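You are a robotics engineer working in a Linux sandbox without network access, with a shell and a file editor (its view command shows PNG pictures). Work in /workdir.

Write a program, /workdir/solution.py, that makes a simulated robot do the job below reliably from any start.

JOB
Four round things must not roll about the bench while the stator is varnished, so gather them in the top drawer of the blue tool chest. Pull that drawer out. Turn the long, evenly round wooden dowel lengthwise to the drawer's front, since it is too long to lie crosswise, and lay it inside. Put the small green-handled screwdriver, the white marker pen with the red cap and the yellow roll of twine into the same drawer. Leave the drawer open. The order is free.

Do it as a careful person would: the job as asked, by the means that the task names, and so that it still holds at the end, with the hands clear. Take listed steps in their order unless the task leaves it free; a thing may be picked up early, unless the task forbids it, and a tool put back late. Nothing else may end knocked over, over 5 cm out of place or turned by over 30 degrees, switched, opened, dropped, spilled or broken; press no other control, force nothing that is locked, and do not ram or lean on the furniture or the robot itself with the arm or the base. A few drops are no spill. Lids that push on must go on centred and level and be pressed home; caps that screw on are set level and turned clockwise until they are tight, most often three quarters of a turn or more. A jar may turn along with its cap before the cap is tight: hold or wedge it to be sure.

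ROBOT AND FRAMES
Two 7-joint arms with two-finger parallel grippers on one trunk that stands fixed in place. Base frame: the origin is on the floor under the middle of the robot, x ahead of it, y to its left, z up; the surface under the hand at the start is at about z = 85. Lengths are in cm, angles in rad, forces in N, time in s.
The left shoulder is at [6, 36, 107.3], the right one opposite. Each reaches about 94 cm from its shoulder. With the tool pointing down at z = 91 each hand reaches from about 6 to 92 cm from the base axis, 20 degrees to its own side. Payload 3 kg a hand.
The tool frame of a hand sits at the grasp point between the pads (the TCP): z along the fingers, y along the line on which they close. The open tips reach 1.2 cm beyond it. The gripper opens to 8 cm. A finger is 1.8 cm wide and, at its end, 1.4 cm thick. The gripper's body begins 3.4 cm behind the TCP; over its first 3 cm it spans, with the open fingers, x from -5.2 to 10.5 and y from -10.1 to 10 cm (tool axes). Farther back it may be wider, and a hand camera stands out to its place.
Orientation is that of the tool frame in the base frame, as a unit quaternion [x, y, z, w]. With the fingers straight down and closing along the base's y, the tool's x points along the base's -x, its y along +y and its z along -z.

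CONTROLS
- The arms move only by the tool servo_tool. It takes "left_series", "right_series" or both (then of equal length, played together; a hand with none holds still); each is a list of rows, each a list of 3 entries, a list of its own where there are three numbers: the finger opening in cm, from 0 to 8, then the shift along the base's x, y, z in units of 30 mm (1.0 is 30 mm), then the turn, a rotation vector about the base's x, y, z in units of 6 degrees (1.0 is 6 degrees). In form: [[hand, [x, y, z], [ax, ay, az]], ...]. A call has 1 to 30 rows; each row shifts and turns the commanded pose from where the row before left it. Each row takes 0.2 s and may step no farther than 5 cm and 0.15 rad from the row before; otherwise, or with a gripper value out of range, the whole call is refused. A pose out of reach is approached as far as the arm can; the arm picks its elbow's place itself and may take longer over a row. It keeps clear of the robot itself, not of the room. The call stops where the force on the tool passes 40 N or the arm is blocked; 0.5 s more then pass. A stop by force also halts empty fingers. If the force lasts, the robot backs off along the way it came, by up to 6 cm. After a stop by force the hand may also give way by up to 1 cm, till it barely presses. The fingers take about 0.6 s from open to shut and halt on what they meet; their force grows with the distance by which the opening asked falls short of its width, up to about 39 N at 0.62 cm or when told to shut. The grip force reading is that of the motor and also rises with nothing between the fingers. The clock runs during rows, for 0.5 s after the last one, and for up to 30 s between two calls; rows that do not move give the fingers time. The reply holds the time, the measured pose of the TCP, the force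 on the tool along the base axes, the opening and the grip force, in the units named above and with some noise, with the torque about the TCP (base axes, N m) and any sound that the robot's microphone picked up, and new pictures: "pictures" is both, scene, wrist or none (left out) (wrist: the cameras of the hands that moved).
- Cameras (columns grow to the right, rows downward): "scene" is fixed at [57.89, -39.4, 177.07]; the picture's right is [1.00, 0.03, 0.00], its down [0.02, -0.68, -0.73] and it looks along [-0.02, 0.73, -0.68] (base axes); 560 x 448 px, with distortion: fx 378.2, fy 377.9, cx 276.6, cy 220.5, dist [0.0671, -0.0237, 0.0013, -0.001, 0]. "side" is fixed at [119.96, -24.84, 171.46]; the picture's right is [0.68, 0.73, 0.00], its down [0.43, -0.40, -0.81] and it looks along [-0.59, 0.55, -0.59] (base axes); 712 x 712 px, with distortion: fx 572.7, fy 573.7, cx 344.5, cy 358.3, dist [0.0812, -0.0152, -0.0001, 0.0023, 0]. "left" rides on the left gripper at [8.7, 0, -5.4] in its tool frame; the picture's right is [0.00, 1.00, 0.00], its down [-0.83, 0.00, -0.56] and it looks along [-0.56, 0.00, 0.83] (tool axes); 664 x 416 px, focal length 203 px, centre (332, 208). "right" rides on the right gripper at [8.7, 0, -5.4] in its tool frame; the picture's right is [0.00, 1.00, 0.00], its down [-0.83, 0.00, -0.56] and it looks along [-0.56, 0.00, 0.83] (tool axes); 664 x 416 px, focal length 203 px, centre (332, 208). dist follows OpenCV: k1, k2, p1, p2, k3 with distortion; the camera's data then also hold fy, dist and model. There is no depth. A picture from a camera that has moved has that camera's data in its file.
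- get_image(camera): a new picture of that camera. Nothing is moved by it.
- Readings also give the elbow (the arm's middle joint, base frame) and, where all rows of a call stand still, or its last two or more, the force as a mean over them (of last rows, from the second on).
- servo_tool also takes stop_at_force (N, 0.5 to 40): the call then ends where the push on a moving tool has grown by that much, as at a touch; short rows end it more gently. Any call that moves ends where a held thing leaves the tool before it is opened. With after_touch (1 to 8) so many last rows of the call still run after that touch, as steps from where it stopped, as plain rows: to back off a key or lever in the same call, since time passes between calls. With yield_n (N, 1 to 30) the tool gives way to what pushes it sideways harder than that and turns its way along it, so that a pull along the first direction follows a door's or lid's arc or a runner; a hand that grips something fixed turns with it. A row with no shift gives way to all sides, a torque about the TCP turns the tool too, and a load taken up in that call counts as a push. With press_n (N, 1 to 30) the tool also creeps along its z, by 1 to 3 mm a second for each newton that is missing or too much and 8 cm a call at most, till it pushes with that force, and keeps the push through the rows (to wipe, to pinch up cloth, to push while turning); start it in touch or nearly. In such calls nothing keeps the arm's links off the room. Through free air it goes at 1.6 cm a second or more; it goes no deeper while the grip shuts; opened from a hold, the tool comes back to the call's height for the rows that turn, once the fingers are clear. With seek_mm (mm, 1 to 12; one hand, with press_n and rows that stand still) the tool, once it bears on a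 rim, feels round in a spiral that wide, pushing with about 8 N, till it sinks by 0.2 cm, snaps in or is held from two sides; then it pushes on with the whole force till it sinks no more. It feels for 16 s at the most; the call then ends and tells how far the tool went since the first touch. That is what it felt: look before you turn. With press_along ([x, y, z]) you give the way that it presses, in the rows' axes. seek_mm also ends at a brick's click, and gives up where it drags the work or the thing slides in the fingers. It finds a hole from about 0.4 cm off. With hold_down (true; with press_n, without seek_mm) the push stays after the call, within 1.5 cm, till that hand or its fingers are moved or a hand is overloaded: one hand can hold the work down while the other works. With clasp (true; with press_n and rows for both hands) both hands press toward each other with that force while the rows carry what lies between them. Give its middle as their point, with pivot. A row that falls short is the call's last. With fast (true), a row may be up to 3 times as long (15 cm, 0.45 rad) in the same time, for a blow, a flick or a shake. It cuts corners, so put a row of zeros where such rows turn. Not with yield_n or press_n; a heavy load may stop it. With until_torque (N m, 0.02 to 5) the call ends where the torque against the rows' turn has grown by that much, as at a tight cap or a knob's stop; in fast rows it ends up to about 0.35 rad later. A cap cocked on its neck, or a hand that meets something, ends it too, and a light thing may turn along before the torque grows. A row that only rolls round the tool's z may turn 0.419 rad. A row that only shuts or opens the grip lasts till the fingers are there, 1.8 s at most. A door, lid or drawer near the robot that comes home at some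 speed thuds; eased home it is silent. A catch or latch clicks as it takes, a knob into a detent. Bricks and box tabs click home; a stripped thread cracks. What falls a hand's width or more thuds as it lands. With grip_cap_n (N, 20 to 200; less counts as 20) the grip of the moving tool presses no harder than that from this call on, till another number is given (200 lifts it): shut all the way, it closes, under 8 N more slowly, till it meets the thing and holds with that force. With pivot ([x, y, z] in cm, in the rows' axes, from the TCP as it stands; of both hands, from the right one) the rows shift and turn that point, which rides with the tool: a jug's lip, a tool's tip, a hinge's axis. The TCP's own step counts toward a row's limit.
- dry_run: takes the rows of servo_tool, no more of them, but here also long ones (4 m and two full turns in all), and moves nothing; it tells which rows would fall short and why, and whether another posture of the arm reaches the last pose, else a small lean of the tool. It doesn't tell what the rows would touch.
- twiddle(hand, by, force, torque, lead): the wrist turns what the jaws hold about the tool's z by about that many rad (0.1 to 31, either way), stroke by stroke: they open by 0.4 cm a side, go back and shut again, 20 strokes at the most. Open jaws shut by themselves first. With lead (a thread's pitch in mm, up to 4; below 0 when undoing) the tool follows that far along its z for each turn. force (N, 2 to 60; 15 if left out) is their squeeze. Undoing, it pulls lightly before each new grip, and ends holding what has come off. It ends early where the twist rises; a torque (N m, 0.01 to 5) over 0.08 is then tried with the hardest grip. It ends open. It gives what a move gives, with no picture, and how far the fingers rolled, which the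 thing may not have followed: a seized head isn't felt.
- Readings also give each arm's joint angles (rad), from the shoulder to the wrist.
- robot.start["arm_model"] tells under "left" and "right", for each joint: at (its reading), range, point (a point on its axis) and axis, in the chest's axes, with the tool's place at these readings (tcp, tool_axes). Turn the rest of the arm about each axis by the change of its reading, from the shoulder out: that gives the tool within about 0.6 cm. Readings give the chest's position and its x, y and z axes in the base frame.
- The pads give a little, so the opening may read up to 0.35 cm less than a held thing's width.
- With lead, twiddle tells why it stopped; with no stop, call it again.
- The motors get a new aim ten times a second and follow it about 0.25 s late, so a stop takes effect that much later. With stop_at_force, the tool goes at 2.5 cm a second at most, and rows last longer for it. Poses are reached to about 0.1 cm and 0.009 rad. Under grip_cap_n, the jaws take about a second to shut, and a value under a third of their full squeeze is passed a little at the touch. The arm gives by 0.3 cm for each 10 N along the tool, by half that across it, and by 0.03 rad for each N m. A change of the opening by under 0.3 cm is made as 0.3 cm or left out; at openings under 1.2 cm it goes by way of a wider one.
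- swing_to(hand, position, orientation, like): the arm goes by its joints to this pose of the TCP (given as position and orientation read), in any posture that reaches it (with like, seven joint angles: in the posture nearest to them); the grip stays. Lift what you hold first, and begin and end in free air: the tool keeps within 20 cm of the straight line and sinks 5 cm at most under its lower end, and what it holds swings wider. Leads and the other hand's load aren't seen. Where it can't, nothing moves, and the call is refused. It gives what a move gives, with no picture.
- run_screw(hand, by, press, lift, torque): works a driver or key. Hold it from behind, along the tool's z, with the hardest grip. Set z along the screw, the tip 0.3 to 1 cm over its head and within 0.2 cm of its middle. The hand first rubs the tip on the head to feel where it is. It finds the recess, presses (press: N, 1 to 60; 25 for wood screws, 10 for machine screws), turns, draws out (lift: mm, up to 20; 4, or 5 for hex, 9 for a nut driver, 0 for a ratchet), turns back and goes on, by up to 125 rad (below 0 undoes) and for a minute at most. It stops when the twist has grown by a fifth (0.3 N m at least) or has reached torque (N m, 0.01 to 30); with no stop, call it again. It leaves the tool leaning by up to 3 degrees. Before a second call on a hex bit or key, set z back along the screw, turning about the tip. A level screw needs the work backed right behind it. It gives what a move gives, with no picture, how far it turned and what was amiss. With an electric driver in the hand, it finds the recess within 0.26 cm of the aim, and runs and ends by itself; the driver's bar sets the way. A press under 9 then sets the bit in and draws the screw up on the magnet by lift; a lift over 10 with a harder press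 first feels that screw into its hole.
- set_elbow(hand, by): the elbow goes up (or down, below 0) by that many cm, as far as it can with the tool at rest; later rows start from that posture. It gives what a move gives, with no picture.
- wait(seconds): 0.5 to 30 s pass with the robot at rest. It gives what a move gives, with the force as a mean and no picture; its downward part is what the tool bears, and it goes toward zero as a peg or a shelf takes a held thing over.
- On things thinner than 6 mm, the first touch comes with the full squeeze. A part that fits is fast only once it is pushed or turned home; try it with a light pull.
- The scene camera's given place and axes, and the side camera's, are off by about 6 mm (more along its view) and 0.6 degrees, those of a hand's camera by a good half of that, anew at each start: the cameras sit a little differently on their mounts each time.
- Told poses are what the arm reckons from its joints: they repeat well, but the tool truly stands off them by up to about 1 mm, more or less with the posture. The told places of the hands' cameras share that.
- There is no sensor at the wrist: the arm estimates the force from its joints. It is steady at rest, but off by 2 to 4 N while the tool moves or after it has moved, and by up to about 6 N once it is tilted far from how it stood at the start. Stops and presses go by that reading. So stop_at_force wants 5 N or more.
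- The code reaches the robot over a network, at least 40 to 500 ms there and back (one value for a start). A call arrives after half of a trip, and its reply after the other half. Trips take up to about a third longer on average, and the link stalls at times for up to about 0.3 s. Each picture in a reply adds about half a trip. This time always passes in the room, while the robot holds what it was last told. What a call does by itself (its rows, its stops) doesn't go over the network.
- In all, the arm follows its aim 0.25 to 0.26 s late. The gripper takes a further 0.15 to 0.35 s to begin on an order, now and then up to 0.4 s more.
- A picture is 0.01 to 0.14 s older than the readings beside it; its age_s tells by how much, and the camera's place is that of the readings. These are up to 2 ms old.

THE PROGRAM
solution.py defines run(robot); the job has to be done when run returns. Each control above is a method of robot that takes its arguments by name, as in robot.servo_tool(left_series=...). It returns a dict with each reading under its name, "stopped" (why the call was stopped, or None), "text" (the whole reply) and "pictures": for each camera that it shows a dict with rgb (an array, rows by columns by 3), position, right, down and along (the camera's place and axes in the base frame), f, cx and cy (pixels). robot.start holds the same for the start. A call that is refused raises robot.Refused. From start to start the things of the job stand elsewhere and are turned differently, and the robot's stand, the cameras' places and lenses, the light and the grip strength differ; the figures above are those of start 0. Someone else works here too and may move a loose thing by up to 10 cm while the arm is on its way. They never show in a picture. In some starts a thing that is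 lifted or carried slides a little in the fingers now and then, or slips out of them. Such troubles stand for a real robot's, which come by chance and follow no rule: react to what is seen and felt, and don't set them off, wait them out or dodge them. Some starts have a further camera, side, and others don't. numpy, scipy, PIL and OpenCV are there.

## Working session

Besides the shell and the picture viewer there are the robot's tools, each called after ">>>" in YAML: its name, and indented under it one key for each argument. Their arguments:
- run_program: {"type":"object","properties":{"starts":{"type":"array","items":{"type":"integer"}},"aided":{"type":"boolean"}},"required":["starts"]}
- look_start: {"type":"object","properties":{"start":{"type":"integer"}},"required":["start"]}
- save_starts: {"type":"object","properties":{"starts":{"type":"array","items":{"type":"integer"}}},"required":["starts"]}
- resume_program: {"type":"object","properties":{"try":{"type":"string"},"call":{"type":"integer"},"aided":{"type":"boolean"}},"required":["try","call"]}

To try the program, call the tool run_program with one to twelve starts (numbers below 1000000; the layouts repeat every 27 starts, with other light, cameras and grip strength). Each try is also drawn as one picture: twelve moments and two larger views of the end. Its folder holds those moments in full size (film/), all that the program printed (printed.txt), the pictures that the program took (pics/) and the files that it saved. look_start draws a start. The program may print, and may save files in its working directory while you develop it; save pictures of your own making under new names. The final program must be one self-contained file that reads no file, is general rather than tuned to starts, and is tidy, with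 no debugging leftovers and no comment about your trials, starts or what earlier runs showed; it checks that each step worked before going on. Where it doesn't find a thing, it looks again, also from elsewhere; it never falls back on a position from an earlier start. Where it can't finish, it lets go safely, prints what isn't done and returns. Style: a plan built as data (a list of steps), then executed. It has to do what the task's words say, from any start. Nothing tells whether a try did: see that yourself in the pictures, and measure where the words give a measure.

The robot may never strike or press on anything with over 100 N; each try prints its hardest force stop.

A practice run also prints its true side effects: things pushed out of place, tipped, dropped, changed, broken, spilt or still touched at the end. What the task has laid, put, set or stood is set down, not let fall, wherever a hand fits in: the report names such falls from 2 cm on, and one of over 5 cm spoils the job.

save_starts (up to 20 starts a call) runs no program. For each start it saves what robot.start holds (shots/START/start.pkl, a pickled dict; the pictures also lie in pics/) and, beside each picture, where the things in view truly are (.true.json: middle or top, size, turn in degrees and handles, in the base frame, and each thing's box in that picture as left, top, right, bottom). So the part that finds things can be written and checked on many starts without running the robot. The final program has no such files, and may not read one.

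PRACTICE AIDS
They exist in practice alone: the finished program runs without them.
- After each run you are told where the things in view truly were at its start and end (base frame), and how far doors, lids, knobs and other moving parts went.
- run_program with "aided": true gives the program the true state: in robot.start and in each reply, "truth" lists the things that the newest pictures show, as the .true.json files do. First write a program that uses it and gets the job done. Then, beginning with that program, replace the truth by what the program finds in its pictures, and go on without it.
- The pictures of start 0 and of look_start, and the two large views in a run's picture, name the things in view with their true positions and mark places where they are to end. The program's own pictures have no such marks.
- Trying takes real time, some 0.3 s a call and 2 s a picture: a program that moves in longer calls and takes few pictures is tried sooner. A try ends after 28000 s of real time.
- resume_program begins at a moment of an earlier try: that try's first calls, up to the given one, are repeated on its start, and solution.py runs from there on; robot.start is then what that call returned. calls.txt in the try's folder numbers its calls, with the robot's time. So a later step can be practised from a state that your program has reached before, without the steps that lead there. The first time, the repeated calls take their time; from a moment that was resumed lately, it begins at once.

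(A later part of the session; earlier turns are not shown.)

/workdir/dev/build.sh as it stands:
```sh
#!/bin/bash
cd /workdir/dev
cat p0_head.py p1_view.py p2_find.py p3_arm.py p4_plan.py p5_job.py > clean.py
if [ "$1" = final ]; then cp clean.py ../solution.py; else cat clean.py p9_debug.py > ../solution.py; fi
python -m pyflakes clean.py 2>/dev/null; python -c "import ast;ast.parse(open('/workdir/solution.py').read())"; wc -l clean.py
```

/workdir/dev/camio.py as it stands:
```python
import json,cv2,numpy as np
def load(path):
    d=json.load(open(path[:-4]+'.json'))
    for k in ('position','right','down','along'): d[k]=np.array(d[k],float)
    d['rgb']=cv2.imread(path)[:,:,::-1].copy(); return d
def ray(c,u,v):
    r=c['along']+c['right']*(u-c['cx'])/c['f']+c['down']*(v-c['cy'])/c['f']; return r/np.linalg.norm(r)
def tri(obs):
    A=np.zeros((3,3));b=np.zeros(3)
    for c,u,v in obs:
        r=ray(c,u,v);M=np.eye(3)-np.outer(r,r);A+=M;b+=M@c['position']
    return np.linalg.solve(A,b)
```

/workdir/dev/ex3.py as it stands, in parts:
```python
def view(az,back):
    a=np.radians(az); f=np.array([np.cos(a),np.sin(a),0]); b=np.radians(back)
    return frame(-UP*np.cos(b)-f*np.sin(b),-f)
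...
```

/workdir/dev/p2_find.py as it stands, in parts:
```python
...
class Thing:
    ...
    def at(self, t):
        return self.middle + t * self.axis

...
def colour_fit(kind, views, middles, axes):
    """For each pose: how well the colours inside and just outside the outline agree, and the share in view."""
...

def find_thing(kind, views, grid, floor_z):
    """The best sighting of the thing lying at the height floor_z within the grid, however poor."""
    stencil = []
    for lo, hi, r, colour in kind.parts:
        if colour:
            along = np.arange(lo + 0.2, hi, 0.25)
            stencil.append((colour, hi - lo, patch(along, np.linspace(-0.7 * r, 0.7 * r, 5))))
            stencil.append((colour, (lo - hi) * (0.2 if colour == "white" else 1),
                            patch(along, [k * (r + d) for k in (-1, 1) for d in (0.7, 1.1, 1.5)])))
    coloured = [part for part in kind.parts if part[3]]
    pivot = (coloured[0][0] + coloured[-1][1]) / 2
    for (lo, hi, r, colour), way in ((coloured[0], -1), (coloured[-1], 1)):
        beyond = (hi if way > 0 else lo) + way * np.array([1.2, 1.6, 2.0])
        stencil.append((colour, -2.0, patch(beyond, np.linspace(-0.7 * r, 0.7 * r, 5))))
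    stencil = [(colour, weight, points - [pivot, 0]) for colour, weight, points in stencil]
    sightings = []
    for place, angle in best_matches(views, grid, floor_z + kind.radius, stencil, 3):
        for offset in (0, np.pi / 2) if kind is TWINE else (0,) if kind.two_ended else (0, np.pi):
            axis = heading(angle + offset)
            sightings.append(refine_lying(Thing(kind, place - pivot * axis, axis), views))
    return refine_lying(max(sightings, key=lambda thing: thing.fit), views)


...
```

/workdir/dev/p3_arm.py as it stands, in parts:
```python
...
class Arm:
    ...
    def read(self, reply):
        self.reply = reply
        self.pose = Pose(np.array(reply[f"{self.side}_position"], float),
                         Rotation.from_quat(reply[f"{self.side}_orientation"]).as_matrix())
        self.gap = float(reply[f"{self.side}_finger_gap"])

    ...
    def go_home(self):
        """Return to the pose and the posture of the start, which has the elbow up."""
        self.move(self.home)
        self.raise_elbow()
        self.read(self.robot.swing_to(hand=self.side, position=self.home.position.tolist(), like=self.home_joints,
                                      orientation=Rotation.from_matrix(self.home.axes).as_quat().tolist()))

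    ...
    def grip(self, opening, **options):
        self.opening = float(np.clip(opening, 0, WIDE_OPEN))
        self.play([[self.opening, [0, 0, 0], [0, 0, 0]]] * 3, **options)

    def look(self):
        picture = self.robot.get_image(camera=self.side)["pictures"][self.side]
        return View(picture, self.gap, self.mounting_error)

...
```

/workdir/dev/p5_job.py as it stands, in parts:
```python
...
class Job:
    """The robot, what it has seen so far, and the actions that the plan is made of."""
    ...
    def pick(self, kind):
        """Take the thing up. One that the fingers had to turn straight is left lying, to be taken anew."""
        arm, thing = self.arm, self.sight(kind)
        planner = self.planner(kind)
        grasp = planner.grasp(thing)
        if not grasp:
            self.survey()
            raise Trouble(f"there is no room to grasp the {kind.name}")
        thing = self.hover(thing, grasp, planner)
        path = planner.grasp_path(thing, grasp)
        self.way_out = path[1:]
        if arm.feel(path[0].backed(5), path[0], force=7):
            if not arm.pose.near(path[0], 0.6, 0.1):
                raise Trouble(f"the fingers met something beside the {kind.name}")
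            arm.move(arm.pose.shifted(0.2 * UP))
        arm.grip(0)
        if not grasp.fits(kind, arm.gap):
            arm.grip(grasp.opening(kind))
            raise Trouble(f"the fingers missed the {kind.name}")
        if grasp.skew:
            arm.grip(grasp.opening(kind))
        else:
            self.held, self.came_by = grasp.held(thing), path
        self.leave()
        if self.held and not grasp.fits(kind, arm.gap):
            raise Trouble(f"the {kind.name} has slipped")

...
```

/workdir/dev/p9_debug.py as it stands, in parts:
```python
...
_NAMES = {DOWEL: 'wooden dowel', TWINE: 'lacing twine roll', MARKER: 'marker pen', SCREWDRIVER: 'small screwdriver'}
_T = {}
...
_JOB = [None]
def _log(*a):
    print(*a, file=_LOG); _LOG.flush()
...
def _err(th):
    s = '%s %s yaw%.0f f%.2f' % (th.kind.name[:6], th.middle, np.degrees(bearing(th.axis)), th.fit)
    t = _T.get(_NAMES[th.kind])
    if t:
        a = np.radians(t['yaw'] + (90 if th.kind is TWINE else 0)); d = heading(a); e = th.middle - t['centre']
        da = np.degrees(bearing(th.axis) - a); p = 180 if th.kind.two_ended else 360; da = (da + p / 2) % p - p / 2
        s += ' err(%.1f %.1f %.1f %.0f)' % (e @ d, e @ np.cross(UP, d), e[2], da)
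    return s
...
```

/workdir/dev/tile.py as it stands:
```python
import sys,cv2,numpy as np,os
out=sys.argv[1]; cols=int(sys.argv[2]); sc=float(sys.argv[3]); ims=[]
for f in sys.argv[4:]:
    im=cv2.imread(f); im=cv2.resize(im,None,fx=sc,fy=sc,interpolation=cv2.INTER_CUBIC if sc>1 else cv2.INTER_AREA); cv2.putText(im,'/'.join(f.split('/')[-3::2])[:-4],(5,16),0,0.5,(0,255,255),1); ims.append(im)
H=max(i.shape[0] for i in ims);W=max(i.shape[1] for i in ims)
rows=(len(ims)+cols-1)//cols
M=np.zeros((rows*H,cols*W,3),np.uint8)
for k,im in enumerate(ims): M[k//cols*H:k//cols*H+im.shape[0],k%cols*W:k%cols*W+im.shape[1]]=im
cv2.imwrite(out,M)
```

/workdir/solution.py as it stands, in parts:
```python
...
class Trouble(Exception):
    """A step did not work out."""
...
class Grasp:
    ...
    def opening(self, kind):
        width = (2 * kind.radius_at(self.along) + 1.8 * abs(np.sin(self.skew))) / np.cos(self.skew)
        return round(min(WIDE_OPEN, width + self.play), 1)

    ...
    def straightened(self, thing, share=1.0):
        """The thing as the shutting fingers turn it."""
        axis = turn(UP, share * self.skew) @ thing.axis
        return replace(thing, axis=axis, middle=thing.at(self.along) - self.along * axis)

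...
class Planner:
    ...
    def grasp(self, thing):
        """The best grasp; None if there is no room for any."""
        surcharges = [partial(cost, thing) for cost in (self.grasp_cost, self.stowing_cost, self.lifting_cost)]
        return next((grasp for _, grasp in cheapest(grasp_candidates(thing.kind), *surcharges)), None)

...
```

View /workdir/view/a.png

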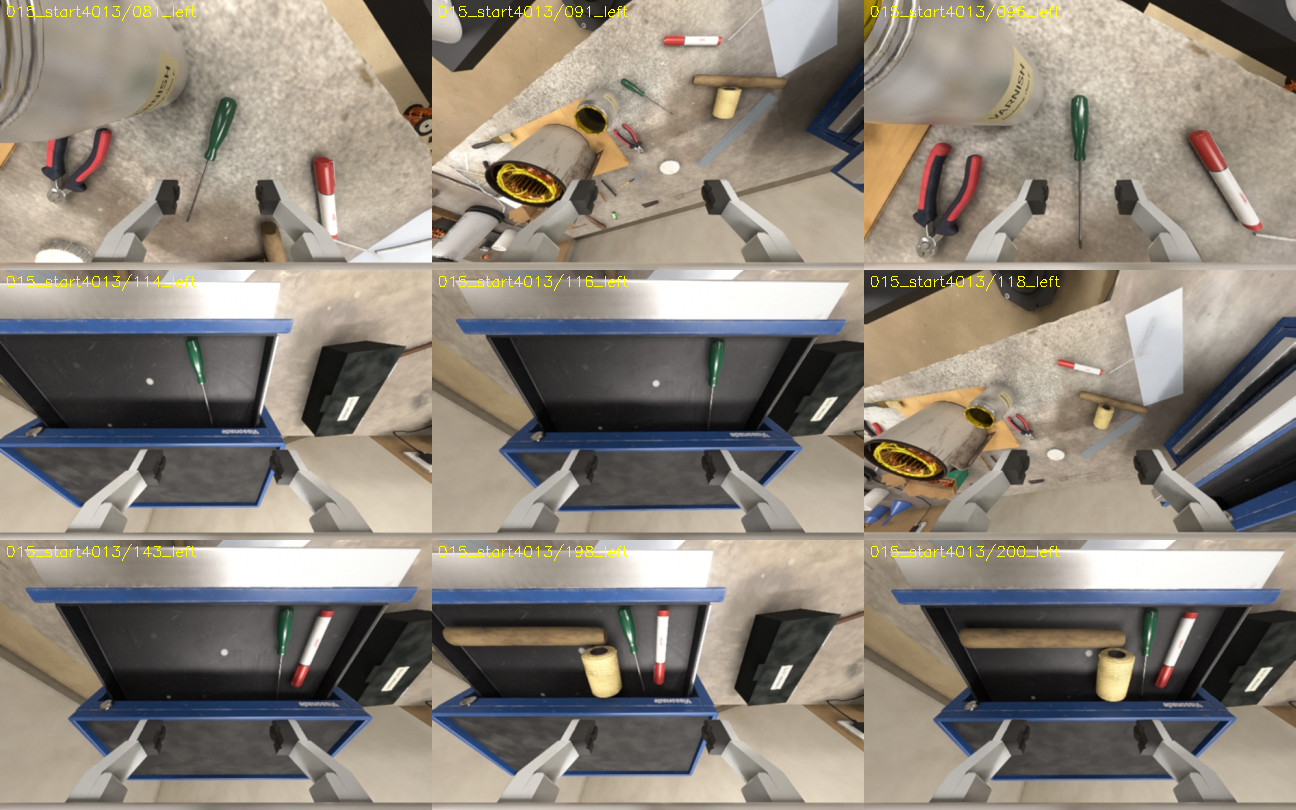

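>>> run_program:
  starts: [4020,4021,4022,15877,27354,48113,90562,133709,250441,388926,602115,871238]

```text
start 4020: the program ran to its end; ended at 530 s after 205 calls; force stops 0; side effects: none; picture: runs/016_start4020/film.png
truly, at the start (base frame, cm): top tool chest drawer middle [84.8, 58.2, 108.0], slid to 0.0 (shut 0.0, open 17.5); wooden dowel middle [73.2, 21.5, 86.3], turned 58.0 degrees; small screwdriver middle [47.5, -20.4, 86.1], turned 96.0 degrees; marker pen middle [52.2, 5.9, 85.9], turned -24.0 degrees; lacing twine roll middle [76.9, 16.9, 87.7], turned -116.0 degrees
truly, at the end (base frame, cm): top tool chest drawer middle [75.8, 43.3, 108.0], slid to 17.5 (shut 0.0, open 17.5); wooden dowel middle [79.1, 41.8, 108.3], turned -31.0 degrees; top tool chest drawer inside top [78.7, 48.1, 107.0], turned -31.0 degrees; small screwdriver middle [64.8, 56.5, 108.0], turned 60.0 degrees; marker pen middle [67.8, 51.9, 107.9], turned 59.0 degrees; lacing twine roll middle [74.5, 51.4, 109.7], turned -31.0 degrees
truly, parts that move: top tool chest drawer slides from 0 (shut) to 175 (open) mm: 0 at the start, 0 to 175 on the way, 175 at the end; second tool chest drawer slides from 0 (shut) to 175 (open) mm: 0 at the start, 0 to 0 on the way, 0 at the end; third tool chest drawer slides from 0 (shut) to 175 (open) mm: 0 at the start, 0 to 0 on the way, 0 at the end; bottom tool chest drawer slides from 0 (shut) to 175 (open) mm: 0 at the start, 0 to 0 on the way, 0 at the end; varnish brush bristles turns from -40 (shut) to 40 (open) degrees: 0.1 at the start, 0.1 to 0.1 on the way, 0.1 at the end; diagonal pliers handle turns from 0 (shut) to 32 (open) degrees: 0 at the start, 0 to 0 on the way, 0 at the end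; black steel box lid turns from 0 (shut) to 110 (open) degrees: -0 at the start, -0 to -0 on the way, -0 at the end
Trouble: the left arm was stopped: stopped in row 6 (left hand): the held thing left the tool; the commanded pose is now the measured one
Trouble: the left arm was stopped: stopped in row 3 (left hand): the held thing left the tool; the commanded pose is now the measured one

start 4021: the program ran to its end; ended at 417 s after 157 calls; force stops 0; side effects: none; picture: runs/016_start4021/film.png
truly, at the start (base frame, cm): top tool chest drawer middle [69.9, 68.2, 108.0], slid to 0.0 (shut 0.0, open 17.5); wooden dowel middle [58.3, 31.5, 86.3], turned 58.0 degrees; small screwdriver middle [54.5, 10.7, 86.1], turned -59.0 degrees; marker pen middle [37.4, 17.6, 85.9], turned -164.0 degrees; lacing twine roll middle [61.9, 26.9, 87.7], turned -116.0 degrees; varnish tin middle [44.9, -4.4, 91.5], turned -90.0 degrees
truly, at the end (base frame, cm): top tool chest drawer middle [60.8, 53.3, 108.0], slid to 17.5 (shut 0.0, open 17.5); wooden dowel middle [66.2, 50.7, 108.3], turned -31.0 degrees; top tool chest drawer inside top [63.7, 58.1, 107.0], turned -31.0 degrees; small screwdriver middle [49.1, 67.1, 108.0], turned 59.0 degrees; marker pen middle [51.9, 62.8, 107.9], turned 59.0 degrees; lacing twine roll middle [59.1, 62.0, 109.7], turned -31.0 degrees
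truly, parts that move: top tool chest drawer slides from 0 (shut) to 175 (open) mm: 0 at the start, 0 to 175 on the way, 175 at the end; second tool chest drawer slides from 0 (shut) to 175 (open) mm: 0 at the start, 0 to 0 on the way, 0 at the end; third tool chest drawer slides from 0 (shut) to 175 (open) mm: 0 at the start, 0 to 0 on the way, 0 at the end; diagonal pliers handle turns from 0 (shut) to 32 (open) degrees: 0 at the start, 0 to 0 on the way, 0 at the end; varnish brush bristles turns from -40 (shut) to 40 (open) degrees: 0.1 at the start, 0.1 to 0.1 on the way, 0.1 at the end; bottom tool chest drawer slides from 0 (shut) to 175 (open) mm: 0 at the start, 0 to 0 on the way, 0 at the end; black steel box lid turns from 0 (shut) to 110 (open) degrees: -0 at the start, -0 to -0 on the way, -0 at the end

start 4022: the program ran to its end; ended at 418 s after 170 calls; force stops 0; side effects: none; picture: runs/016_start4022/film.png
truly, at the start (base frame, cm): top tool chest drawer middle [69.8, 73.2, 108.0], slid to 0.0 (shut 0.0, open 17.5); wooden dowel middle [58.2, 36.5, 86.3], turned 58.0 degrees; small screwdriver middle [41.3, 13.4, 86.1], turned -29.0 degrees; marker pen middle [35.9, 26.3, 85.9], turned -155.0 degrees; lacing twine roll middle [61.9, 31.9, 87.7], turned -116.0 degrees
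truly, at the end (base frame, cm): top tool chest drawer middle [60.8, 58.3, 108.0], slid to 17.5 (shut 0.0, open 17.5); wooden dowel middle [66.4, 55.2, 108.3], turned -31.0 degrees; top tool chest drawer inside top [63.7, 63.1, 107.0], turned -31.0 degrees; small screwdriver middle [49.6, 71.8, 108.0], turned 59.0 degrees; marker pen middle [52.0, 67.4, 107.8], turned 59.0 degrees; lacing twine roll middle [58.8, 66.8, 109.7], turned -31.0 degrees
truly, parts that move: top tool chest drawer slides from 0 (shut) to 175 (open) mm: 0 at the start, 0 to 175 on the way, 175 at the end; second tool chest drawer slides from 0 (shut) to 175 (open) mm: 0 at the start, 0 to 0 on the way, 0 at the end; diagonal pliers handle turns from 0 (shut) to 32 (open) degrees: 0 at the start, 0 to 0 on the way, 0 at the end; varnish brush bristles turns from -40 (shut) to 40 (open) degrees: 0.1 at the start, 0.1 to 0.1 on the way, 0.1 at the end; third tool chest drawer slides from 0 (shut) to 175 (open) mm: 0 at the start, 0 to 0 on the way, 0 at the end; bottom tool chest drawer slides from 0 (shut) to 175 (open) mm: 0 at the start, 0 to 0 on the way, 0 at the end; black steel box lid turns from 0 (shut) to 110 (open) degrees: -0 at the start, -0 to -0 on the way, -0 at the end
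Trouble: the fingers missed the marker pen

start 15877: the program ran to its end; ended at 407 s after 157 calls; force stops 0; side effects: none; picture: runs/016_start15877/film.png
truly, at the start (base frame, cm): top tool chest drawer middle [74.9, 68.2, 108.0], slid to 0.0 (shut 0.0, open 17.5); wooden dowel middle [63.3, 31.5, 86.3], turned 58.0 degrees; small screwdriver middle [64.8, 10.3, 86.1], turned 111.0 degrees; marker pen middle [43.5, 28.4, 85.9], turned 69.0 degrees; lacing twine roll middle [66.9, 26.9, 87.7], turned -116.0 degrees
truly, at the end (base frame, cm): top tool chest drawer middle [65.8, 53.2, 108.0], slid to 17.5 (shut 0.0, open 17.5); wooden dowel middle [71.3, 50.5, 108.3], turned -31.0 degrees; top tool chest drawer inside top [68.7, 58.1, 107.0], turned -31.0 degrees; small screwdriver middle [55.1, 66.6, 108.0], turned 58.0 degrees; marker pen middle [57.9, 62.0, 107.9], turned -121.0 degrees; lacing twine roll middle [65.1, 60.9, 109.7], turned -31.0 degrees
truly, parts that move: top tool chest drawer slides from 0 (shut) to 175 (open) mm: 0 at the start, 0 to 175 on the way, 175 at the end; second tool chest drawer slides from 0 (shut) to 175 (open) mm: 0 at the start, 0 to 0 on the way, 0 at the end; varnish brush bristles turns from -40 (shut) to 40 (open) degrees: 0.1 at the start, 0.1 to 0.1 on the way, 0.1 at the end; diagonal pliers handle turns from 0 (shut) to 32 (open) degrees: 0 at the start, 0 to 0 on the way, 0 at the end; third tool chest drawer slides from 0 (shut) to 175 (open) mm: 0 at the start, 0 to 0 on the way, 0 at the end; bottom tool chest drawer slides from 0 (shut) to 175 (open) mm: 0 at the start, 0 to 0 on the way, 0 at the end; black steel box lid turns from 0 (shut) to 110 (open) degrees: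 -0 at the start, -0 to -0 on the way, -0 at the end

start 27354: the program ran to its end; ended at 372 s after 157 calls; force stops 0; side effects: none; picture: runs/016_start27354/film.png
truly, at the start (base frame, cm): top tool chest drawer middle [74.9, 73.2, 108.0], slid to 0.0 (shut 0.0, open 17.5); wooden dowel middle [63.3, 36.5, 86.3], turned 58.0 degrees; small screwdriver middle [40.0, 11.5, 86.1], turned -87.0 degrees; marker pen middle [42.8, 27.6, 85.9], turned 20.0 degrees; lacing twine roll middle [66.9, 31.9, 87.7], turned -116.0 degrees
truly, at the end (base frame, cm): top tool chest drawer middle [65.8, 58.2, 108.0], slid to 17.5 (shut 0.0, open 17.5); wooden dowel middle [71.1, 55.7, 108.3], turned -32.0 degrees; top tool chest drawer inside top [68.7, 63.1, 107.0], turned -31.0 degrees; small screwdriver middle [54.1, 72.4, 108.0], turned 59.0 degrees; marker pen middle [56.6, 67.9, 107.9], turned 59.0 degrees; lacing twine roll middle [63.4, 67.6, 109.7], turned -32.0 degrees
truly, parts that move: top tool chest drawer slides from 0 (shut) to 175 (open) mm: 0 at the start, 0 to 175 on the way, 175 at the end; varnish brush bristles turns from -40 (shut) to 40 (open) degrees: 0.1 at the start, 0.1 to 0.1 on the way, 0.1 at the end; diagonal pliers handle turns from 0 (shut) to 32 (open) degrees: 0 at the start, 0 to 0 on the way, 0 at the end; second tool chest drawer slides from 0 (shut) to 175 (open) mm: 0 at the start, 0 to 0 on the way, 0 at the end; third tool chest drawer slides from 0 (shut) to 175 (open) mm: 0 at the start, 0 to 0 on the way, 0 at the end; bottom tool chest drawer slides from 0 (shut) to 175 (open) mm: 0 at the start, 0 to 0 on the way, 0 at the end; black steel box lid turns from 0 (shut) to 110 (open) degrees: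 -0 at the start, -0 to -0 on the way, -0 at the end

start 48113: the program ran to its end; ended at 373 s after 156 calls; force stops 0; side effects: none; picture: runs/016_start48113/film.png
truly, at the start (base frame, cm): top tool chest drawer middle [69.9, 73.2, 108.0], slid to 0.0 (shut 0.0, open 17.5); wooden dowel middle [58.3, 36.5, 86.3], turned 58.0 degrees; small screwdriver middle [41.3, 13.3, 86.1], turned -29.0 degrees; marker pen middle [35.9, 26.3, 85.9], turned -155.0 degrees; lacing twine roll middle [61.9, 31.9, 87.7], turned -116.0 degrees
truly, at the end (base frame, cm): top tool chest drawer middle [60.8, 58.3, 108.0], slid to 17.5 (shut 0.0, open 17.5); wooden dowel middle [66.1, 55.9, 108.3], turned -31.0 degrees; top tool chest drawer inside top [63.7, 63.1, 107.0], turned -31.0 degrees; small screwdriver middle [49.0, 72.1, 108.0], turned 59.0 degrees; marker pen middle [51.5, 67.8, 107.9], turned -121.0 degrees; lacing twine roll middle [58.9, 67.0, 109.7], turned -31.0 degrees
truly, parts that move: top tool chest drawer slides from 0 (shut) to 175 (open) mm: 0 at the start, 0 to 175 on the way, 175 at the end; second tool chest drawer slides from 0 (shut) to 175 (open) mm: 0 at the start, 0 to 0 on the way, 0 at the end; diagonal pliers handle turns from 0 (shut) to 32 (open) degrees: 0 at the start, 0 to 0 on the way, 0 at the end; varnish brush bristles turns from -40 (shut) to 40 (open) degrees: 0.1 at the start, 0.1 to 0.1 on the way, 0.1 at the end; third tool chest drawer slides from 0 (shut) to 175 (open) mm: 0 at the start, 0 to 0 on the way, 0 at the end; bottom tool chest drawer slides from 0 (shut) to 175 (open) mm: 0 at the start, 0 to 0 on the way, 0 at the end; black steel box lid turns from 0 (shut) to 110 (open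) degrees: -0 at the start, -0 to -0 on the way, -0 at the end

start 90562: the program ran to its end; ended at 433 s after 169 calls; force stops 0; side effects: none; picture: runs/016_start90562/film.png
truly, at the start (base frame, cm): top tool chest drawer middle [74.8, 73.2, 108.0], slid to 0.0 (shut 0.0, open 17.5); wooden dowel middle [63.2, 36.5, 86.3], turned 58.0 degrees; small screwdriver middle [49.2, 14.8, 86.1], turned 49.0 degrees; marker pen middle [42.1, 34.2, 85.9], turned 69.0 degrees; lacing twine roll middle [66.9, 31.9, 87.7], turned -116.0 degrees; varnish tin middle [49.9, 0.7, 91.5], turned -90.0 degrees
truly, at the end (base frame, cm): top tool chest drawer middle [65.8, 58.3, 108.0], slid to 17.5 (shut 0.0, open 17.5); wooden dowel middle [71.5, 55.4, 108.3], turned -32.0 degrees; top tool chest drawer inside top [68.7, 63.1, 107.0], turned -31.0 degrees; small screwdriver middle [54.7, 71.7, 108.0], turned 59.0 degrees; marker pen middle [57.3, 67.2, 107.9], turned -121.0 degrees; lacing twine roll middle [64.2, 66.7, 109.7], turned -32.0 degrees
truly, parts that move: top tool chest drawer slides from 0 (shut) to 175 (open) mm: 0 at the start, 0 to 175 on the way, 175 at the end; varnish brush bristles turns from -40 (shut) to 40 (open) degrees: 0.1 at the start, 0.1 to 0.1 on the way, 0.1 at the end; diagonal pliers handle turns from 0 (shut) to 32 (open) degrees: 0 at the start, 0 to 0 on the way, 0 at the end; second tool chest drawer slides from 0 (shut) to 175 (open) mm: 0 at the start, 0 to 0 on the way, 0 at the end; third tool chest drawer slides from 0 (shut) to 175 (open) mm: 0 at the start, 0 to 0 on the way, 0 at the end; bottom tool chest drawer slides from 0 (shut) to 175 (open) mm: 0 at the start, 0 to 0 on the way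, 0 at the end; black steel box lid turns from 0 (shut) to 110 (open) degrees: -0 at the start, -0 to -0 on the way, -0 at the end

start 133709: the program ran to its end; ended at 444 s after 168 calls; force stops 0; side effects: none; picture: runs/016_start133709/film.png
truly, at the start (base frame, cm): top tool chest drawer middle [69.8, 68.2, 108.0], slid to 0.0 (shut 0.0, open 17.5); wooden dowel middle [58.2, 31.5, 86.3], turned 58.0 degrees; small screwdriver middle [52.2, 7.3, 86.1], turned 0.0 degrees; marker pen middle [40.4, 16.1, 85.9], turned -160.0 degrees; lacing twine roll middle [61.9, 26.9, 87.7], turned -116.0 degrees; second tool chest drawer middle [69.8, 68.2, 102.4], slid to 0.0 (shut 0.0, open 17.5)
truly, at the end (base frame, cm): top tool chest drawer middle [60.8, 53.3, 108.0], slid to 17.5 (shut 0.0, open 17.5); wooden dowel middle [66.3, 50.5, 108.3], turned -31.0 degrees; top tool chest drawer inside top [63.7, 58.1, 107.0], turned -31.0 degrees; small screwdriver middle [49.4, 66.6, 108.0], turned 58.0 degrees; marker pen middle [52.1, 62.4, 107.9], turned -121.0 degrees; lacing twine roll middle [59.6, 61.5, 109.7], turned -31.0 degrees; second tool chest drawer middle [69.8, 68.2, 102.4], slid to 0.0 (shut 0.0, open 17.5)
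truly, parts that move: top tool chest drawer slides from 0 (shut) to 175 (open) mm: 0 at the start, 0 to 175 on the way, 175 at the end; second tool chest drawer slides from 0 (shut) to 175 (open) mm: 0 at the start, 0 to 0 on the way, 0 at the end; third tool chest drawer slides from 0 (shut) to 175 (open) mm: 0 at the start, 0 to 0 on the way, 0 at the end; diagonal pliers handle turns from 0 (shut) to 32 (open) degrees: 0 at the start, 0 to 0 on the way, 0 at the end; varnish brush bristles turns from -40 (shut) to 40 (open) degrees: 0.1 at the start, 0.1 to 0.1 on the way, 0.1 at the end; bottom tool chest drawer slides from 0 (shut) to 175 (open) mm: 0 at the start, 0 to 0 on the way, 0 at the end; black steel box lid turns from 0 (shut) to 110 (open) degrees: -0 at the start, -0 to -0 on the way, -0 at the end

start 250441: the program ran to its end; ended at 437 s after 170 calls; force stops 0; side effects: none; picture: runs/016_start250441/film.png
truly, at the start (base frame, cm): top tool chest drawer middle [69.9, 68.2, 108.0], slid to 0.0 (shut 0.0, open 17.5); wooden dowel middle [58.3, 31.5, 86.3], turned 58.0 degrees; small screwdriver middle [45.3, 7.1, 86.1], turned -30.0 degrees; marker pen middle [33.7, 26.3, 85.9], turned 63.0 degrees; lacing twine roll middle [61.9, 26.9, 87.7], turned -116.0 degrees
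truly, at the end (base frame, cm): top tool chest drawer middle [60.8, 53.3, 108.0], slid to 17.5 (shut 0.0, open 17.5); wooden dowel middle [66.4, 50.5, 108.3], turned -32.0 degrees; top tool chest drawer inside top [63.7, 58.1, 107.0], turned -31.0 degrees; small screwdriver middle [49.7, 66.6, 108.0], turned 59.0 degrees; marker pen middle [52.3, 62.5, 107.9], turned -121.0 degrees; lacing twine roll middle [59.7, 61.5, 109.7], turned -31.0 degrees
truly, parts that move: top tool chest drawer slides from 0 (shut) to 175 (open) mm: 0 at the start, 0 to 175 on the way, 175 at the end; second tool chest drawer slides from 0 (shut) to 175 (open) mm: 0 at the start, 0 to 0 on the way, 0 at the end; third tool chest drawer slides from 0 (shut) to 175 (open) mm: 0 at the start, 0 to 0 on the way, 0 at the end; diagonal pliers handle turns from 0 (shut) to 32 (open) degrees: 0 at the start, 0 to 0 on the way, 0 at the end; varnish brush bristles turns from -40 (shut) to 40 (open) degrees: 0.1 at the start, 0.1 to 0.1 on the way, 0.1 at the end; bottom tool chest drawer slides from 0 (shut) to 175 (open) mm: 0 at the start, 0 to 0 on the way, 0 at the end; black steel box lid turns from 0 (shut) to 110 (open) degrees: -0 at the start, -0 to -0 on the way, -0 at the end
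Trouble: the fingers missed the marker pen

start 388926: the program ran to its end; ended at 400 s after 158 calls; force stops 0; side effects: none; picture: runs/016_start388926/film.png
truly, at the start (base frame, cm): top tool chest drawer middle [69.9, 73.2, 108.0], slid to 0.0 (shut 0.0, open 17.5); wooden dowel middle [58.3, 36.5, 86.3], turned 58.0 degrees; small screwdriver middle [48.1, 13.8, 86.1], turned 176.0 degrees; marker pen middle [36.6, 32.5, 85.9], turned -170.0 degrees; lacing twine roll middle [61.9, 31.9, 87.7], turned -116.0 degrees; varnish tin middle [44.9, 0.6, 91.5], turned -90.0 degrees
truly, at the end (base frame, cm): top tool chest drawer middle [60.8, 58.3, 108.0], slid to 17.49 (shut 0.0, open 17.5); wooden dowel middle [66.2, 55.4, 108.3], turned 149.0 degrees; top tool chest drawer inside top [63.8, 63.1, 107.0], turned -31.0 degrees; small screwdriver middle [49.3, 71.5, 108.0], turned 59.0 degrees; marker pen middle [52.4, 67.2, 107.9], turned 58.0 degrees; lacing twine roll middle [58.9, 66.6, 109.7], turned -31.0 degrees
truly, parts that move: top tool chest drawer slides from 0 (shut) to 175 (open) mm: 0 at the start, 0 to 175 on the way, 174.9 at the end; second tool chest drawer slides from 0 (shut) to 175 (open) mm: 0 at the start, 0 to 0 on the way, 0 at the end; diagonal pliers handle turns from 0 (shut) to 32 (open) degrees: 0 at the start, 0 to 0 on the way, 0 at the end; varnish brush bristles turns from -40 (shut) to 40 (open) degrees: 0.1 at the start, 0.1 to 0.1 on the way, 0.1 at the end; third tool chest drawer slides from 0 (shut) to 175 (open) mm: 0 at the start, 0 to 0 on the way, 0 at the end; bottom tool chest drawer slides from 0 (shut) to 175 (open) mm: 0 at the start, 0 to 0 on the way, 0 at the end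; black steel box lid turns from 0 (shut) to 110 (open) degrees: -0 at the start, -0 to -0 on the way, -0 at the end

start 602115: the program ran to its end; ended at 447 s after 169 calls; force stops 0; side effects: none; picture: runs/016_start602115/film.png
truly, at the start (base frame, cm): top tool chest drawer middle [74.8, 68.2, 108.0], slid to 0.0 (shut 0.0, open 17.5); wooden dowel middle [63.2, 31.5, 86.3], turned 58.0 degrees; small screwdriver middle [51.7, 10.0, 86.1], turned 60.0 degrees; marker pen middle [42.2, 28.1, 85.9], turned 36.0 degrees; lacing twine roll middle [66.9, 26.9, 87.7], turned -116.0 degrees; varnish tin middle [49.9, -4.3, 91.5], turned -90.0 degrees
truly, at the end (base frame, cm): top tool chest drawer middle [65.8, 53.3, 108.0], slid to 17.5 (shut 0.0, open 17.5); wooden dowel middle [71.0, 50.8, 108.3], turned 149.0 degrees; top tool chest drawer inside top [68.7, 58.1, 107.0], turned -31.0 degrees; small screwdriver middle [54.4, 66.8, 108.0], turned 59.0 degrees; marker pen middle [57.0, 62.7, 107.9], turned -121.0 degrees; lacing twine roll middle [63.9, 61.9, 109.7], turned -31.0 degrees
truly, parts that move: top tool chest drawer slides from 0 (shut) to 175 (open) mm: 0 at the start, 0 to 175 on the way, 175 at the end; second tool chest drawer slides from 0 (shut) to 175 (open) mm: 0 at the start, 0 to 0 on the way, 0 at the end; varnish brush bristles turns from -40 (shut) to 40 (open) degrees: 0.1 at the start, 0.1 to 0.1 on the way, 0.1 at the end; diagonal pliers handle turns from 0 (shut) to 32 (open) degrees: 0 at the start, 0 to 0 on the way, 0 at the end; third tool chest drawer slides from 0 (shut) to 175 (open) mm: 0 at the start, 0 to 0 on the way, 0 at the end; bottom tool chest drawer slides from 0 (shut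) to 175 (open) mm: 0 at the start, 0 to 0 on the way, 0 at the end; black steel box lid turns from 0 (shut) to 110 (open) degrees: -0 at the start, -0 to -0 on the way, -0 at the end

start 871238: the program ran to its end; ended at 427 s after 168 calls; force stops 0; side effects: none; picture: runs/016_start871238/film.png
truly, at the start (base frame, cm): top tool chest drawer middle [74.8, 68.2, 108.0], slid to 0.0 (shut 0.0, open 17.5); wooden dowel middle [63.2, 31.5, 86.3], turned 58.0 degrees; small screwdriver middle [46.7, 11.7, 86.1], turned 30.0 degrees; marker pen middle [45.0, 30.1, 85.9], turned 180.0 degrees; lacing twine roll middle [66.9, 26.9, 87.7], turned -116.0 degrees
truly, at the end (base frame, cm): top tool chest drawer middle [65.8, 53.3, 108.0], slid to 17.5 (shut 0.0, open 17.5); wooden dowel middle [70.8, 50.6, 108.3], turned 149.0 degrees; top tool chest drawer inside top [68.7, 58.1, 107.0], turned -31.0 degrees; small screwdriver middle [54.5, 66.8, 108.0], turned 59.0 degrees; marker pen middle [57.1, 62.3, 107.9], turned -121.0 degrees; lacing twine roll middle [64.6, 61.6, 109.7], turned -31.0 degrees
truly, parts that move: top tool chest drawer slides from 0 (shut) to 175 (open) mm: 0 at the start, 0 to 175 on the way, 175 at the end; second tool chest drawer slides from 0 (shut) to 175 (open) mm: 0 at the start, 0 to 0 on the way, 0 at the end; varnish brush bristles turns from -40 (shut) to 40 (open) degrees: 0.1 at the start, 0.1 to 0.1 on the way, 0.1 at the end; diagonal pliers handle turns from 0 (shut) to 32 (open) degrees: 0 at the start, 0 to 0 on the way, 0 at the end; third tool chest drawer slides from 0 (shut) to 175 (open) mm: 0 at the start, 0 to 0 on the way, 0 at the end; bottom tool chest drawer slides from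 0 (shut) to 175 (open) mm: 0 at the start, 0 to 0 on the way, 0 at the end; black steel box lid turns from 0 (shut) to 110 (open) degrees: -0 at the start, -0 to -0 on the way, -0 at the end
```

```bash
cd /workdir/runs; grep -n -B7 -A1 wait 016_start4020/calls.txt | tr '\n' ';' ; echo; F=($(ls 016_start4020/pics/*_left.png)); echo ${F[@]##*/}; python /workdir/dev/tile.py /workdir/view/a.png 4 0.5 ${F[@]:23:12}
```

```text
102-102 267.1 s get_image;103-103 271.5 s servo_tool;104-104 273.2 s servo_tool;105-105 274.6 s servo_tool;106-106 277.0 s servo_tool;107-107 278.7 s servo_tool;108-108 280.4 s servo_tool;109:109 282.0 s wait;110-110 284.4 s servo_tool;--;119-119 305.6 s get_image;120-120 310.0 s servo_tool;121-121 311.6 s servo_tool;122-122 313.0 s servo_tool;123-123 315.5 s servo_tool;124-124 317.1 s servo_tool;125-125 318.3 s servo_tool;126:126 320.0 s wait;127-127 322.4 s servo_tool;
000_left.png 004_left.png 006_left.png 008_left.png 010_left.png 013_left.png 015_left.png 017_left.png 019_left.png 022_left.png 024_left.png 026_left.png 029_left.png 031_left.png 036_left.png 038_left.png 040_left.png 070_left.png 072_left.png 075_left.png 081_left.png 091_left.png 097_left.png 117_left.png 119_left.png 122_left.png 127_left.png 137_left.png 139_left.png 141_left.png 146_left.png 156_left.png 158_left.png 160_left.png 165_left.png 180_left.png 182_left.png 184_left.png 189_left.png 206_left.png 208_left.png 210_left.png 216_left.png 233_left.png 235_left.png 237_left.png 239_left.png
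```

View /workdir/view/a.png

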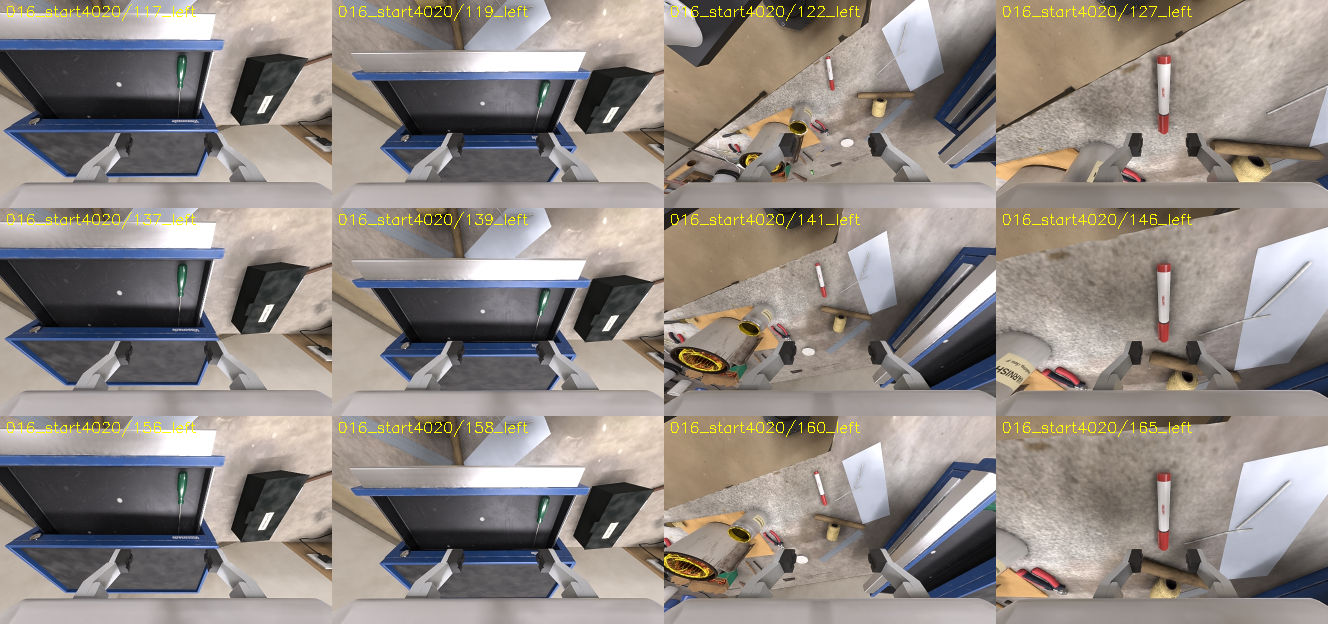

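```bash
cd /workdir/runs; grep -H 'TRUE moved' 0{05,06,07,08,09,10,11,13}_*/log.txt 2>/dev/null | grep -v -E '10[0-9]\.[0-9]? ?\]' | cut -c1-150 | grep -i marker; echo; grep -h "refine \['refine_lying', 'hover'\]" 01[013]_*/log.txt | sed -E 's/.*\] (\w+).* f([0-9.]+) err\(([^)]*)\) moved ([0-9.]+).*/\1 \2 \3 \4/' | python -c "
import sys,numpy as np,collections
d=collections.defaultdict(list)
for l in sys.stdin:
    p=l.split()
    try: d[p[0]].append([float(x) for x in p[-6:]])
    except Exception as e: print(l)
np.set_printoptions(precision=2,suppress=True)
for k,v in d.items():
    v=np.array(v); print(k,len(v),'fit min/5%/med',np.percentile(v[:,0],[0,5,50]),'along err',np.percentile(v[:,1],[0,5,50,95,100]),'moved',np.percentile(v[:,-1],[50,95,100]))
"; cat ../dev/inh.py; cat ../dev/lib.py | head -40
```

```text
008_start21/log.txt:  TRUE moved marker pen [56.7 10.8 85.9] -> [49.7  7.1 85.9] 80.0
010_start5/log.txt:  TRUE moved marker pen [40.4 16.1 85.9] -> [41.1 21.3 85.8] -162.0
010_start6/log.txt:  TRUE moved marker pen [61.  11.1 85.9] -> [56.4  8.4 85.9] 54.0
010_start6/log.txt:  TRUE moved marker pen [56.4  8.4 85.9] -> [53.4  6.6 85.9] 54.0
010_start8/log.txt:  TRUE moved marker pen [36.7 26.5 85.9] -> [42.  27.8 85.9] 45.0
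011_start1052/log.txt:  TRUE moved marker pen [35.9 26.3 85.9] -> [38.9 33.2 85.9] -159.0
011_start19/log.txt:  TRUE moved marker pen [37.8 26.8 85.9] -> [44.7 26.9 86. ] -89.0
011_start26/log.txt:  TRUE moved marker pen [35.9 26.3 85.9] -> [38.  32.  85.9] -122.0
013_start3014/log.txt:  TRUE moved marker pen [48.1 23.8 85.9] -> [40.4 21.7 85.9] -119.0
013_start3018/log.txt:  TRUE moved marker pen [56.7 10.8 85.9] -> [51.   9.4 86. ] 86.0

yaw 53 fit min/5%/med [0.27 0.7  0.81] along err [-6.7  -0.24  0.1   0.7   0.8 ] moved [0.22 0.59 2.86]
yaw58 25 fit min/5%/med [0.64 0.67 0.81] along err [-0.7  -0.44  0.5   0.8   0.9 ] moved [0.54 0.84 0.86]
yaw102 1 fit min/5%/med [0.88 0.88 0.88] along err [-0.3 -0.3 -0.3 -0.3 -0.3] moved [0.22 0.22 0.22]
yaw49 1 fit min/5%/med [0.89 0.89 0.89] along err [-0. -0. -0. -0. -0.] moved [0.17 0.17 0.17]
yaw69 1 fit min/5%/med [0.88 0.88 0.88] along err [0.1 0.1 0.1 0.1 0.1] moved [0.26 0.26 0.26]
yaw67 4 fit min/5%/med [0.8  0.8  0.82] along err [-0.2  -0.2  -0.15 -0.02  0.  ] moved [0.12 0.24 0.25]
yaw153 4 fit min/5%/med [0.7  0.7  0.72] along err [0.2  0.26 0.6  0.68 0.7 ] moved [0.49 0.55 0.56]
yaw48 2 fit min/5%/med [0.8  0.8  0.81] along err [-0.2 -0.2 -0.2 -0.2 -0.2] moved [0.19 0.23 0.23]
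yaw68 1 fit min/5%/med [0.86 0.86 0.86] along err [-0.1 -0.1 -0.1 -0.1 -0.1] moved [0.09 0.09 0.09]
yaw62 1 fit min/5%/med [0.79 0.79 0.79] along err [-0. -0. -0. -0. -0.] moved [0.07 0.07 0.07]
yaw152 1 fit min/5%/med [0.74 0.74 0.74] along err [0.3 0.3 0.3 0.3 0.3] moved [0.25 0.25 0.25]
yaw176 2 fit min/5%/med [0.9 0.9 0.9] along err [0.   0.01 0.15 0.28 0.3 ] moved [0.41 0.45 0.45]
yaw104 1 fit min/5%/med [0.89 0.89 0.89] along err [-0.2 -0.2 -0.2 -0.2 -0.2] moved [0.13 0.13 0.13]
yaw28 1 fit min/5%/med [0.75 0.75 0.75] along err [-0.5 -0.5 -0.5 -0.5 -0.5] moved [0.55 0.55 0.55]
yaw60 2 fit min/5%/med [0.86 0.86 0.86] along err [0.4  0.41 0.45 0.49 0.5 ] moved [0.51 0.53 0.53]
yaw30 1 fit min/5%/med [0.82 0.82 0.82] along err [0.2 0.2 0.2 0.2 0.2] moved [0.31 0.31 0.31]
yaw179 1 fit min/5%/med [0.79 0.79 0.79] along err [-0. -0. -0. -0. -0.] moved [0.08 0.08 0.08]
yaw31 1 fit min/5%/med [0.82 0.82 0.82] along err [0.2 0.2 0.2 0.2 0.2] moved [0.2 0.2 0.2]
yaw92 1 fit min/5%/med [0.81 0.81 0.81] along err [0.1 0.1 0.1 0.1 0.1] moved [0.22 0.22 0.22]
yaw160 1 fit min/5%/med [0.91 0.91 0.91] along err [0.1 0.1 0.1 0.1 0.1] moved [0.13 0.13 0.13]
yaw109 1 fit min/5%/med [0.81 0.81 0.81] along err [0.1 0.1 0.1 0.1 0.1] moved [0.11 0.11 0.11]
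yaw151 1 fit min/5%/med [0.72 0.72 0.72] along err [0.6 0.6 0.6 0.6 0.6] moved [0.49 0.49 0.49]
yaw172 1 fit min/5%/med [0.78 0.78 0.78] along err [0. 0. 0. 0. 0.] moved [0.06 0.06 0.06]
yaw59 1 fit min/5%/med [0.86 0.86 0.86] along err [-0.1 -0.1 -0.1 -0.1 -0.1] moved [0.13 0.13 0.13]
yaw35 1 fit min/5%/med [0.77 0.77 0.77] along err [-0.3 -0.3 -0.3 -0.3 -0.3] moved [0.3 0.3 0.3]
yaw22 1 fit min/5%/med [0.87 0.87 0.87] along err [-0.1 -0.1 -0.1 -0.1 -0.1] moved [0.11 0.11 0.11]
yaw41 1 fit min/5%/med [0.85 0.85 0.85] along err [-0. -0. -0. -0. -0.] moved [0.07 0.07 0.07]
yaw155 1 fit min/5%/med [0.8 0.8 0.8] along err [0.1 0.1 0.1 0.1 0.1] moved [0.2 0.2 0.2]
yaw74 1 fit min/5%/med [0.81 0.81 0.81] along err [0.1 0.1 0.1 0.1 0.1] moved [0.18 0.18 0.18]
yaw86 1 fit min/5%/med [0.76 0.76 0.76] along err [0.1 0.1 0.1 0.1 0.1] moved [0.07 0.07 0.07]
yaw96 1 fit min/5%/med [0.82 0.82 0.82] along err [0. 0. 0. 0. 0.] moved [0.15 0.15 0.15]
yaw115 1 fit min/5%/med [0.84 0.84 0.84] along err [0.3 0.3 0.3 0.3 0.3] moved [0.29 0.29 0.29]
from lib import *
import re
def samples(pat):
    out=[]
    for d in sorted(glob.glob(f'/workdir/runs/{pat}')):
        F=sorted(glob.glob(d+'/pics/*_left.png')); err=np.load(d+'/state.npz')['err']; true=None; gap=8
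        for l in open(d+'/log.txt'):
            m=re.search(r" gap([0-9.]+)/",l)
            if m: gap=float(m[1])
            m=re.match(r"  TRUE inhand k(\d+) \[([^]]*)\] (.*)",l)
            if m: true=(int(m[1]),np.array(m[2].split(),float))
            m=re.search(r"look_at_load.*\] (\w+) .* (f[-0-9.]+) .*inhand \[([^]]*)\] \[([^]]*)\] <- \[([^]]*)\] \[([^]]*)\]",l)
            if m and true:
                kind={'screwd':SCREWDRIVER,'marker':MARKER,'wooden':DOWEL,'roll':TWINE}[m[1]]
                bel=Thing(kind,np.array(m[5].split(),float),unit(np.array(m[6].split(),float)))
                out.append(dict(run=d.split('/')[-1],k=true[0],file=F[true[0]],gap=gap,err=err,belief=bel,true=true[1])); true=None
    return out
def load(s):
    v=View(camio.load(s['file']),s['gap'],s['err']); ax=v.told_axes@TOOL_IN_CAMERA
    return v,Pose(v.told_position-ax@CAMERA_IN_TOOL,ax)
import glob,json,re,time,sys,pickle,os
import camio
exec(open('/workdir/dev/clean.py').read())
np.set_printoptions(precision=2,suppress=True,linewidth=170)
NAMES={DOWEL:'wooden dowel',TWINE:'lacing twine roll',MARKER:'marker pen',SCREWDRIVER:'small screwdriver'}
def truth(start):
    T={}
    for f in glob.glob(f'/workdir/shots/{start%27}/pics/*.true.json'):
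        for t in json.load(open(f))['things']: T[t['name']]=t
    return T
def true_thing(kind,T):
    t=T[NAMES[kind]]; return Thing(kind,at_height(t['centre'],85+kind.radius),heading(np.radians(t['yaw']+(90 if kind is TWINE else 0))),1)
def true_chest(T,drawn=17.5):
    h=np.array(T['top tool chest drawer']['handles'][0]); a=np.radians(-121)
    return Chest(at_height(h-3.4*heading(a),85),a,drawn)
class FakeRobot:
    start={'left_position':[30,40,130],'left_orientation':[0,1,0,0],'left_finger_gap':8,'left_joint angles':[0]*7}
def synth_relief(chest):
    r=Relief.__new__(Relief); r.grid=Grid((60,10),(45,70),0.5); r.field=None
    P=r.grid.points(0); off=chest.origin+3.4*chest.out-[69.9,60,85]
    h=np.zeros(r.grid.shape)
    h[np.linalg.norm(P-off-[49.9,-4.3,0],axis=-1)<4.6]=13
    h[np.linalg.norm(P-off-[56,-27,0],axis=-1)<10]=21
    d=np.abs(P-off-[66,-6,0]); h[(d[...,0]<7)&(d[...,1]<2.8)]=1.5
    r.heights=h; r.level_around=np.clip(P[...,0]-off[0]-35,0,10); return r
def fg(v): return 'Grasp(t%.1f way%d p%.0f r%.0f k%.0f play%.1f run%.0f)' % (v.along, v.way, *np.degrees([v.pitch, v.roll, v.skew]), v.play, v.run_up)
```

```bash
cd /workdir/dev && python - <<'E'
s=open('p2_find.py').read()
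old='''def find_thing(kind, views, grid, floor_z):'''
new='''def is_shifted(thing, view):
    """Whether the view fits clearly better with the thing well off along its own axis."""
    shifts = np.arange(-9, 9.1, 0.5)
    fits = colour_fit(thing.kind, [view], thing.at(shifts[:, None]), np.tile(thing.axis, (len(shifts), 1)))[0]
    return fits.max() > fits[np.abs(shifts) <= 1.5].max() + 0.1


def find_thing(kind, views, grid, floor_z):'''
assert old in s
open('p2_find.py','w').write(s.replace(old,new))
s=open('p5_job.py').read()
old='''        if not grasp.fits(kind, arm.gap):
            arm.grip(grasp.opening(kind))
            raise Trouble(f"the fingers missed the {kind.name}")
'''
new='''        if not grasp.fits(kind, arm.gap) or is_shifted(grasp.straightened(thing), arm.look()):
            arm.grip(grasp.opening(kind))
            raise Trouble(f"the fingers did not get the {kind.name} where they were meant to")
'''
assert old in s
open('p5_job.py','w').write(s.replace(old,new))
s=open('p3_arm.py').read()
old='"""Return to the pose and the posture of the start, which has the elbow up."""'
assert old in s
open('p3_arm.py','w').write(s.replace(old,'"""Return to the home pose, in its own posture with the elbow up."""'))
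s=open('p9_debug.py').read()
s=s.replace('#INJECT\n','''_is = is_shifted
_GR = []
def is_shifted(thing, view):
    r = _is(thing, view)
    shifts = np.arange(-9, 9.1, 1.0)
    fits = colour_fit(thing.kind, [view], thing.at(shifts[:, None]), np.tile(thing.axis, (len(shifts), 1)))[0]
    _log('< is_shifted', r, 'k%d' % _K[0], _err(thing), ' '.join('%.0f' % (100 * f) for f in fits))
    _GR.append(dict(k=_K[0], name=thing.kind.name, middle=thing.middle, axis=thing.axis, gap=view.gap, err=_JOB[0].arm.mounting_error, true=_T.get(_NAMES[thing.kind])))
    _pickle.dump(_GR, open('grips.pkl', 'wb'))
    return r
_OFF = {}
_hv = Job.hover
def _hover(self, thing, grasp, planner):
    seen = _hv(self, thing, grasp, planner)
    if _OFF.get(thing.kind):
        sign = 1 if int(self.robot.start['left_position'][0] * 100) % 2 else -1
        d = sign * _OFF.pop(thing.kind); _log('INJECT aim off by', d)
        seen = replace(seen, middle=seen.at(d))
    return seen
Job.hover = _hover
#INJECT
''')
open('p9_debug.py','w').write(s)
E
./build.sh && sed -i 's/^#INJECT$/_OFF[MARKER] = 5.0/' ../solution.py && tail -4 ../solution.py | cut -c1-100
```

```text
1514 clean.py
    return seen
Job.hover = _hover
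_OFF[MARKER] = 5.0
PLAN[:] = [replace(s, action=(getattr(Job, s.action.__name__) if hasattr(s.action, '__name__') else 
```

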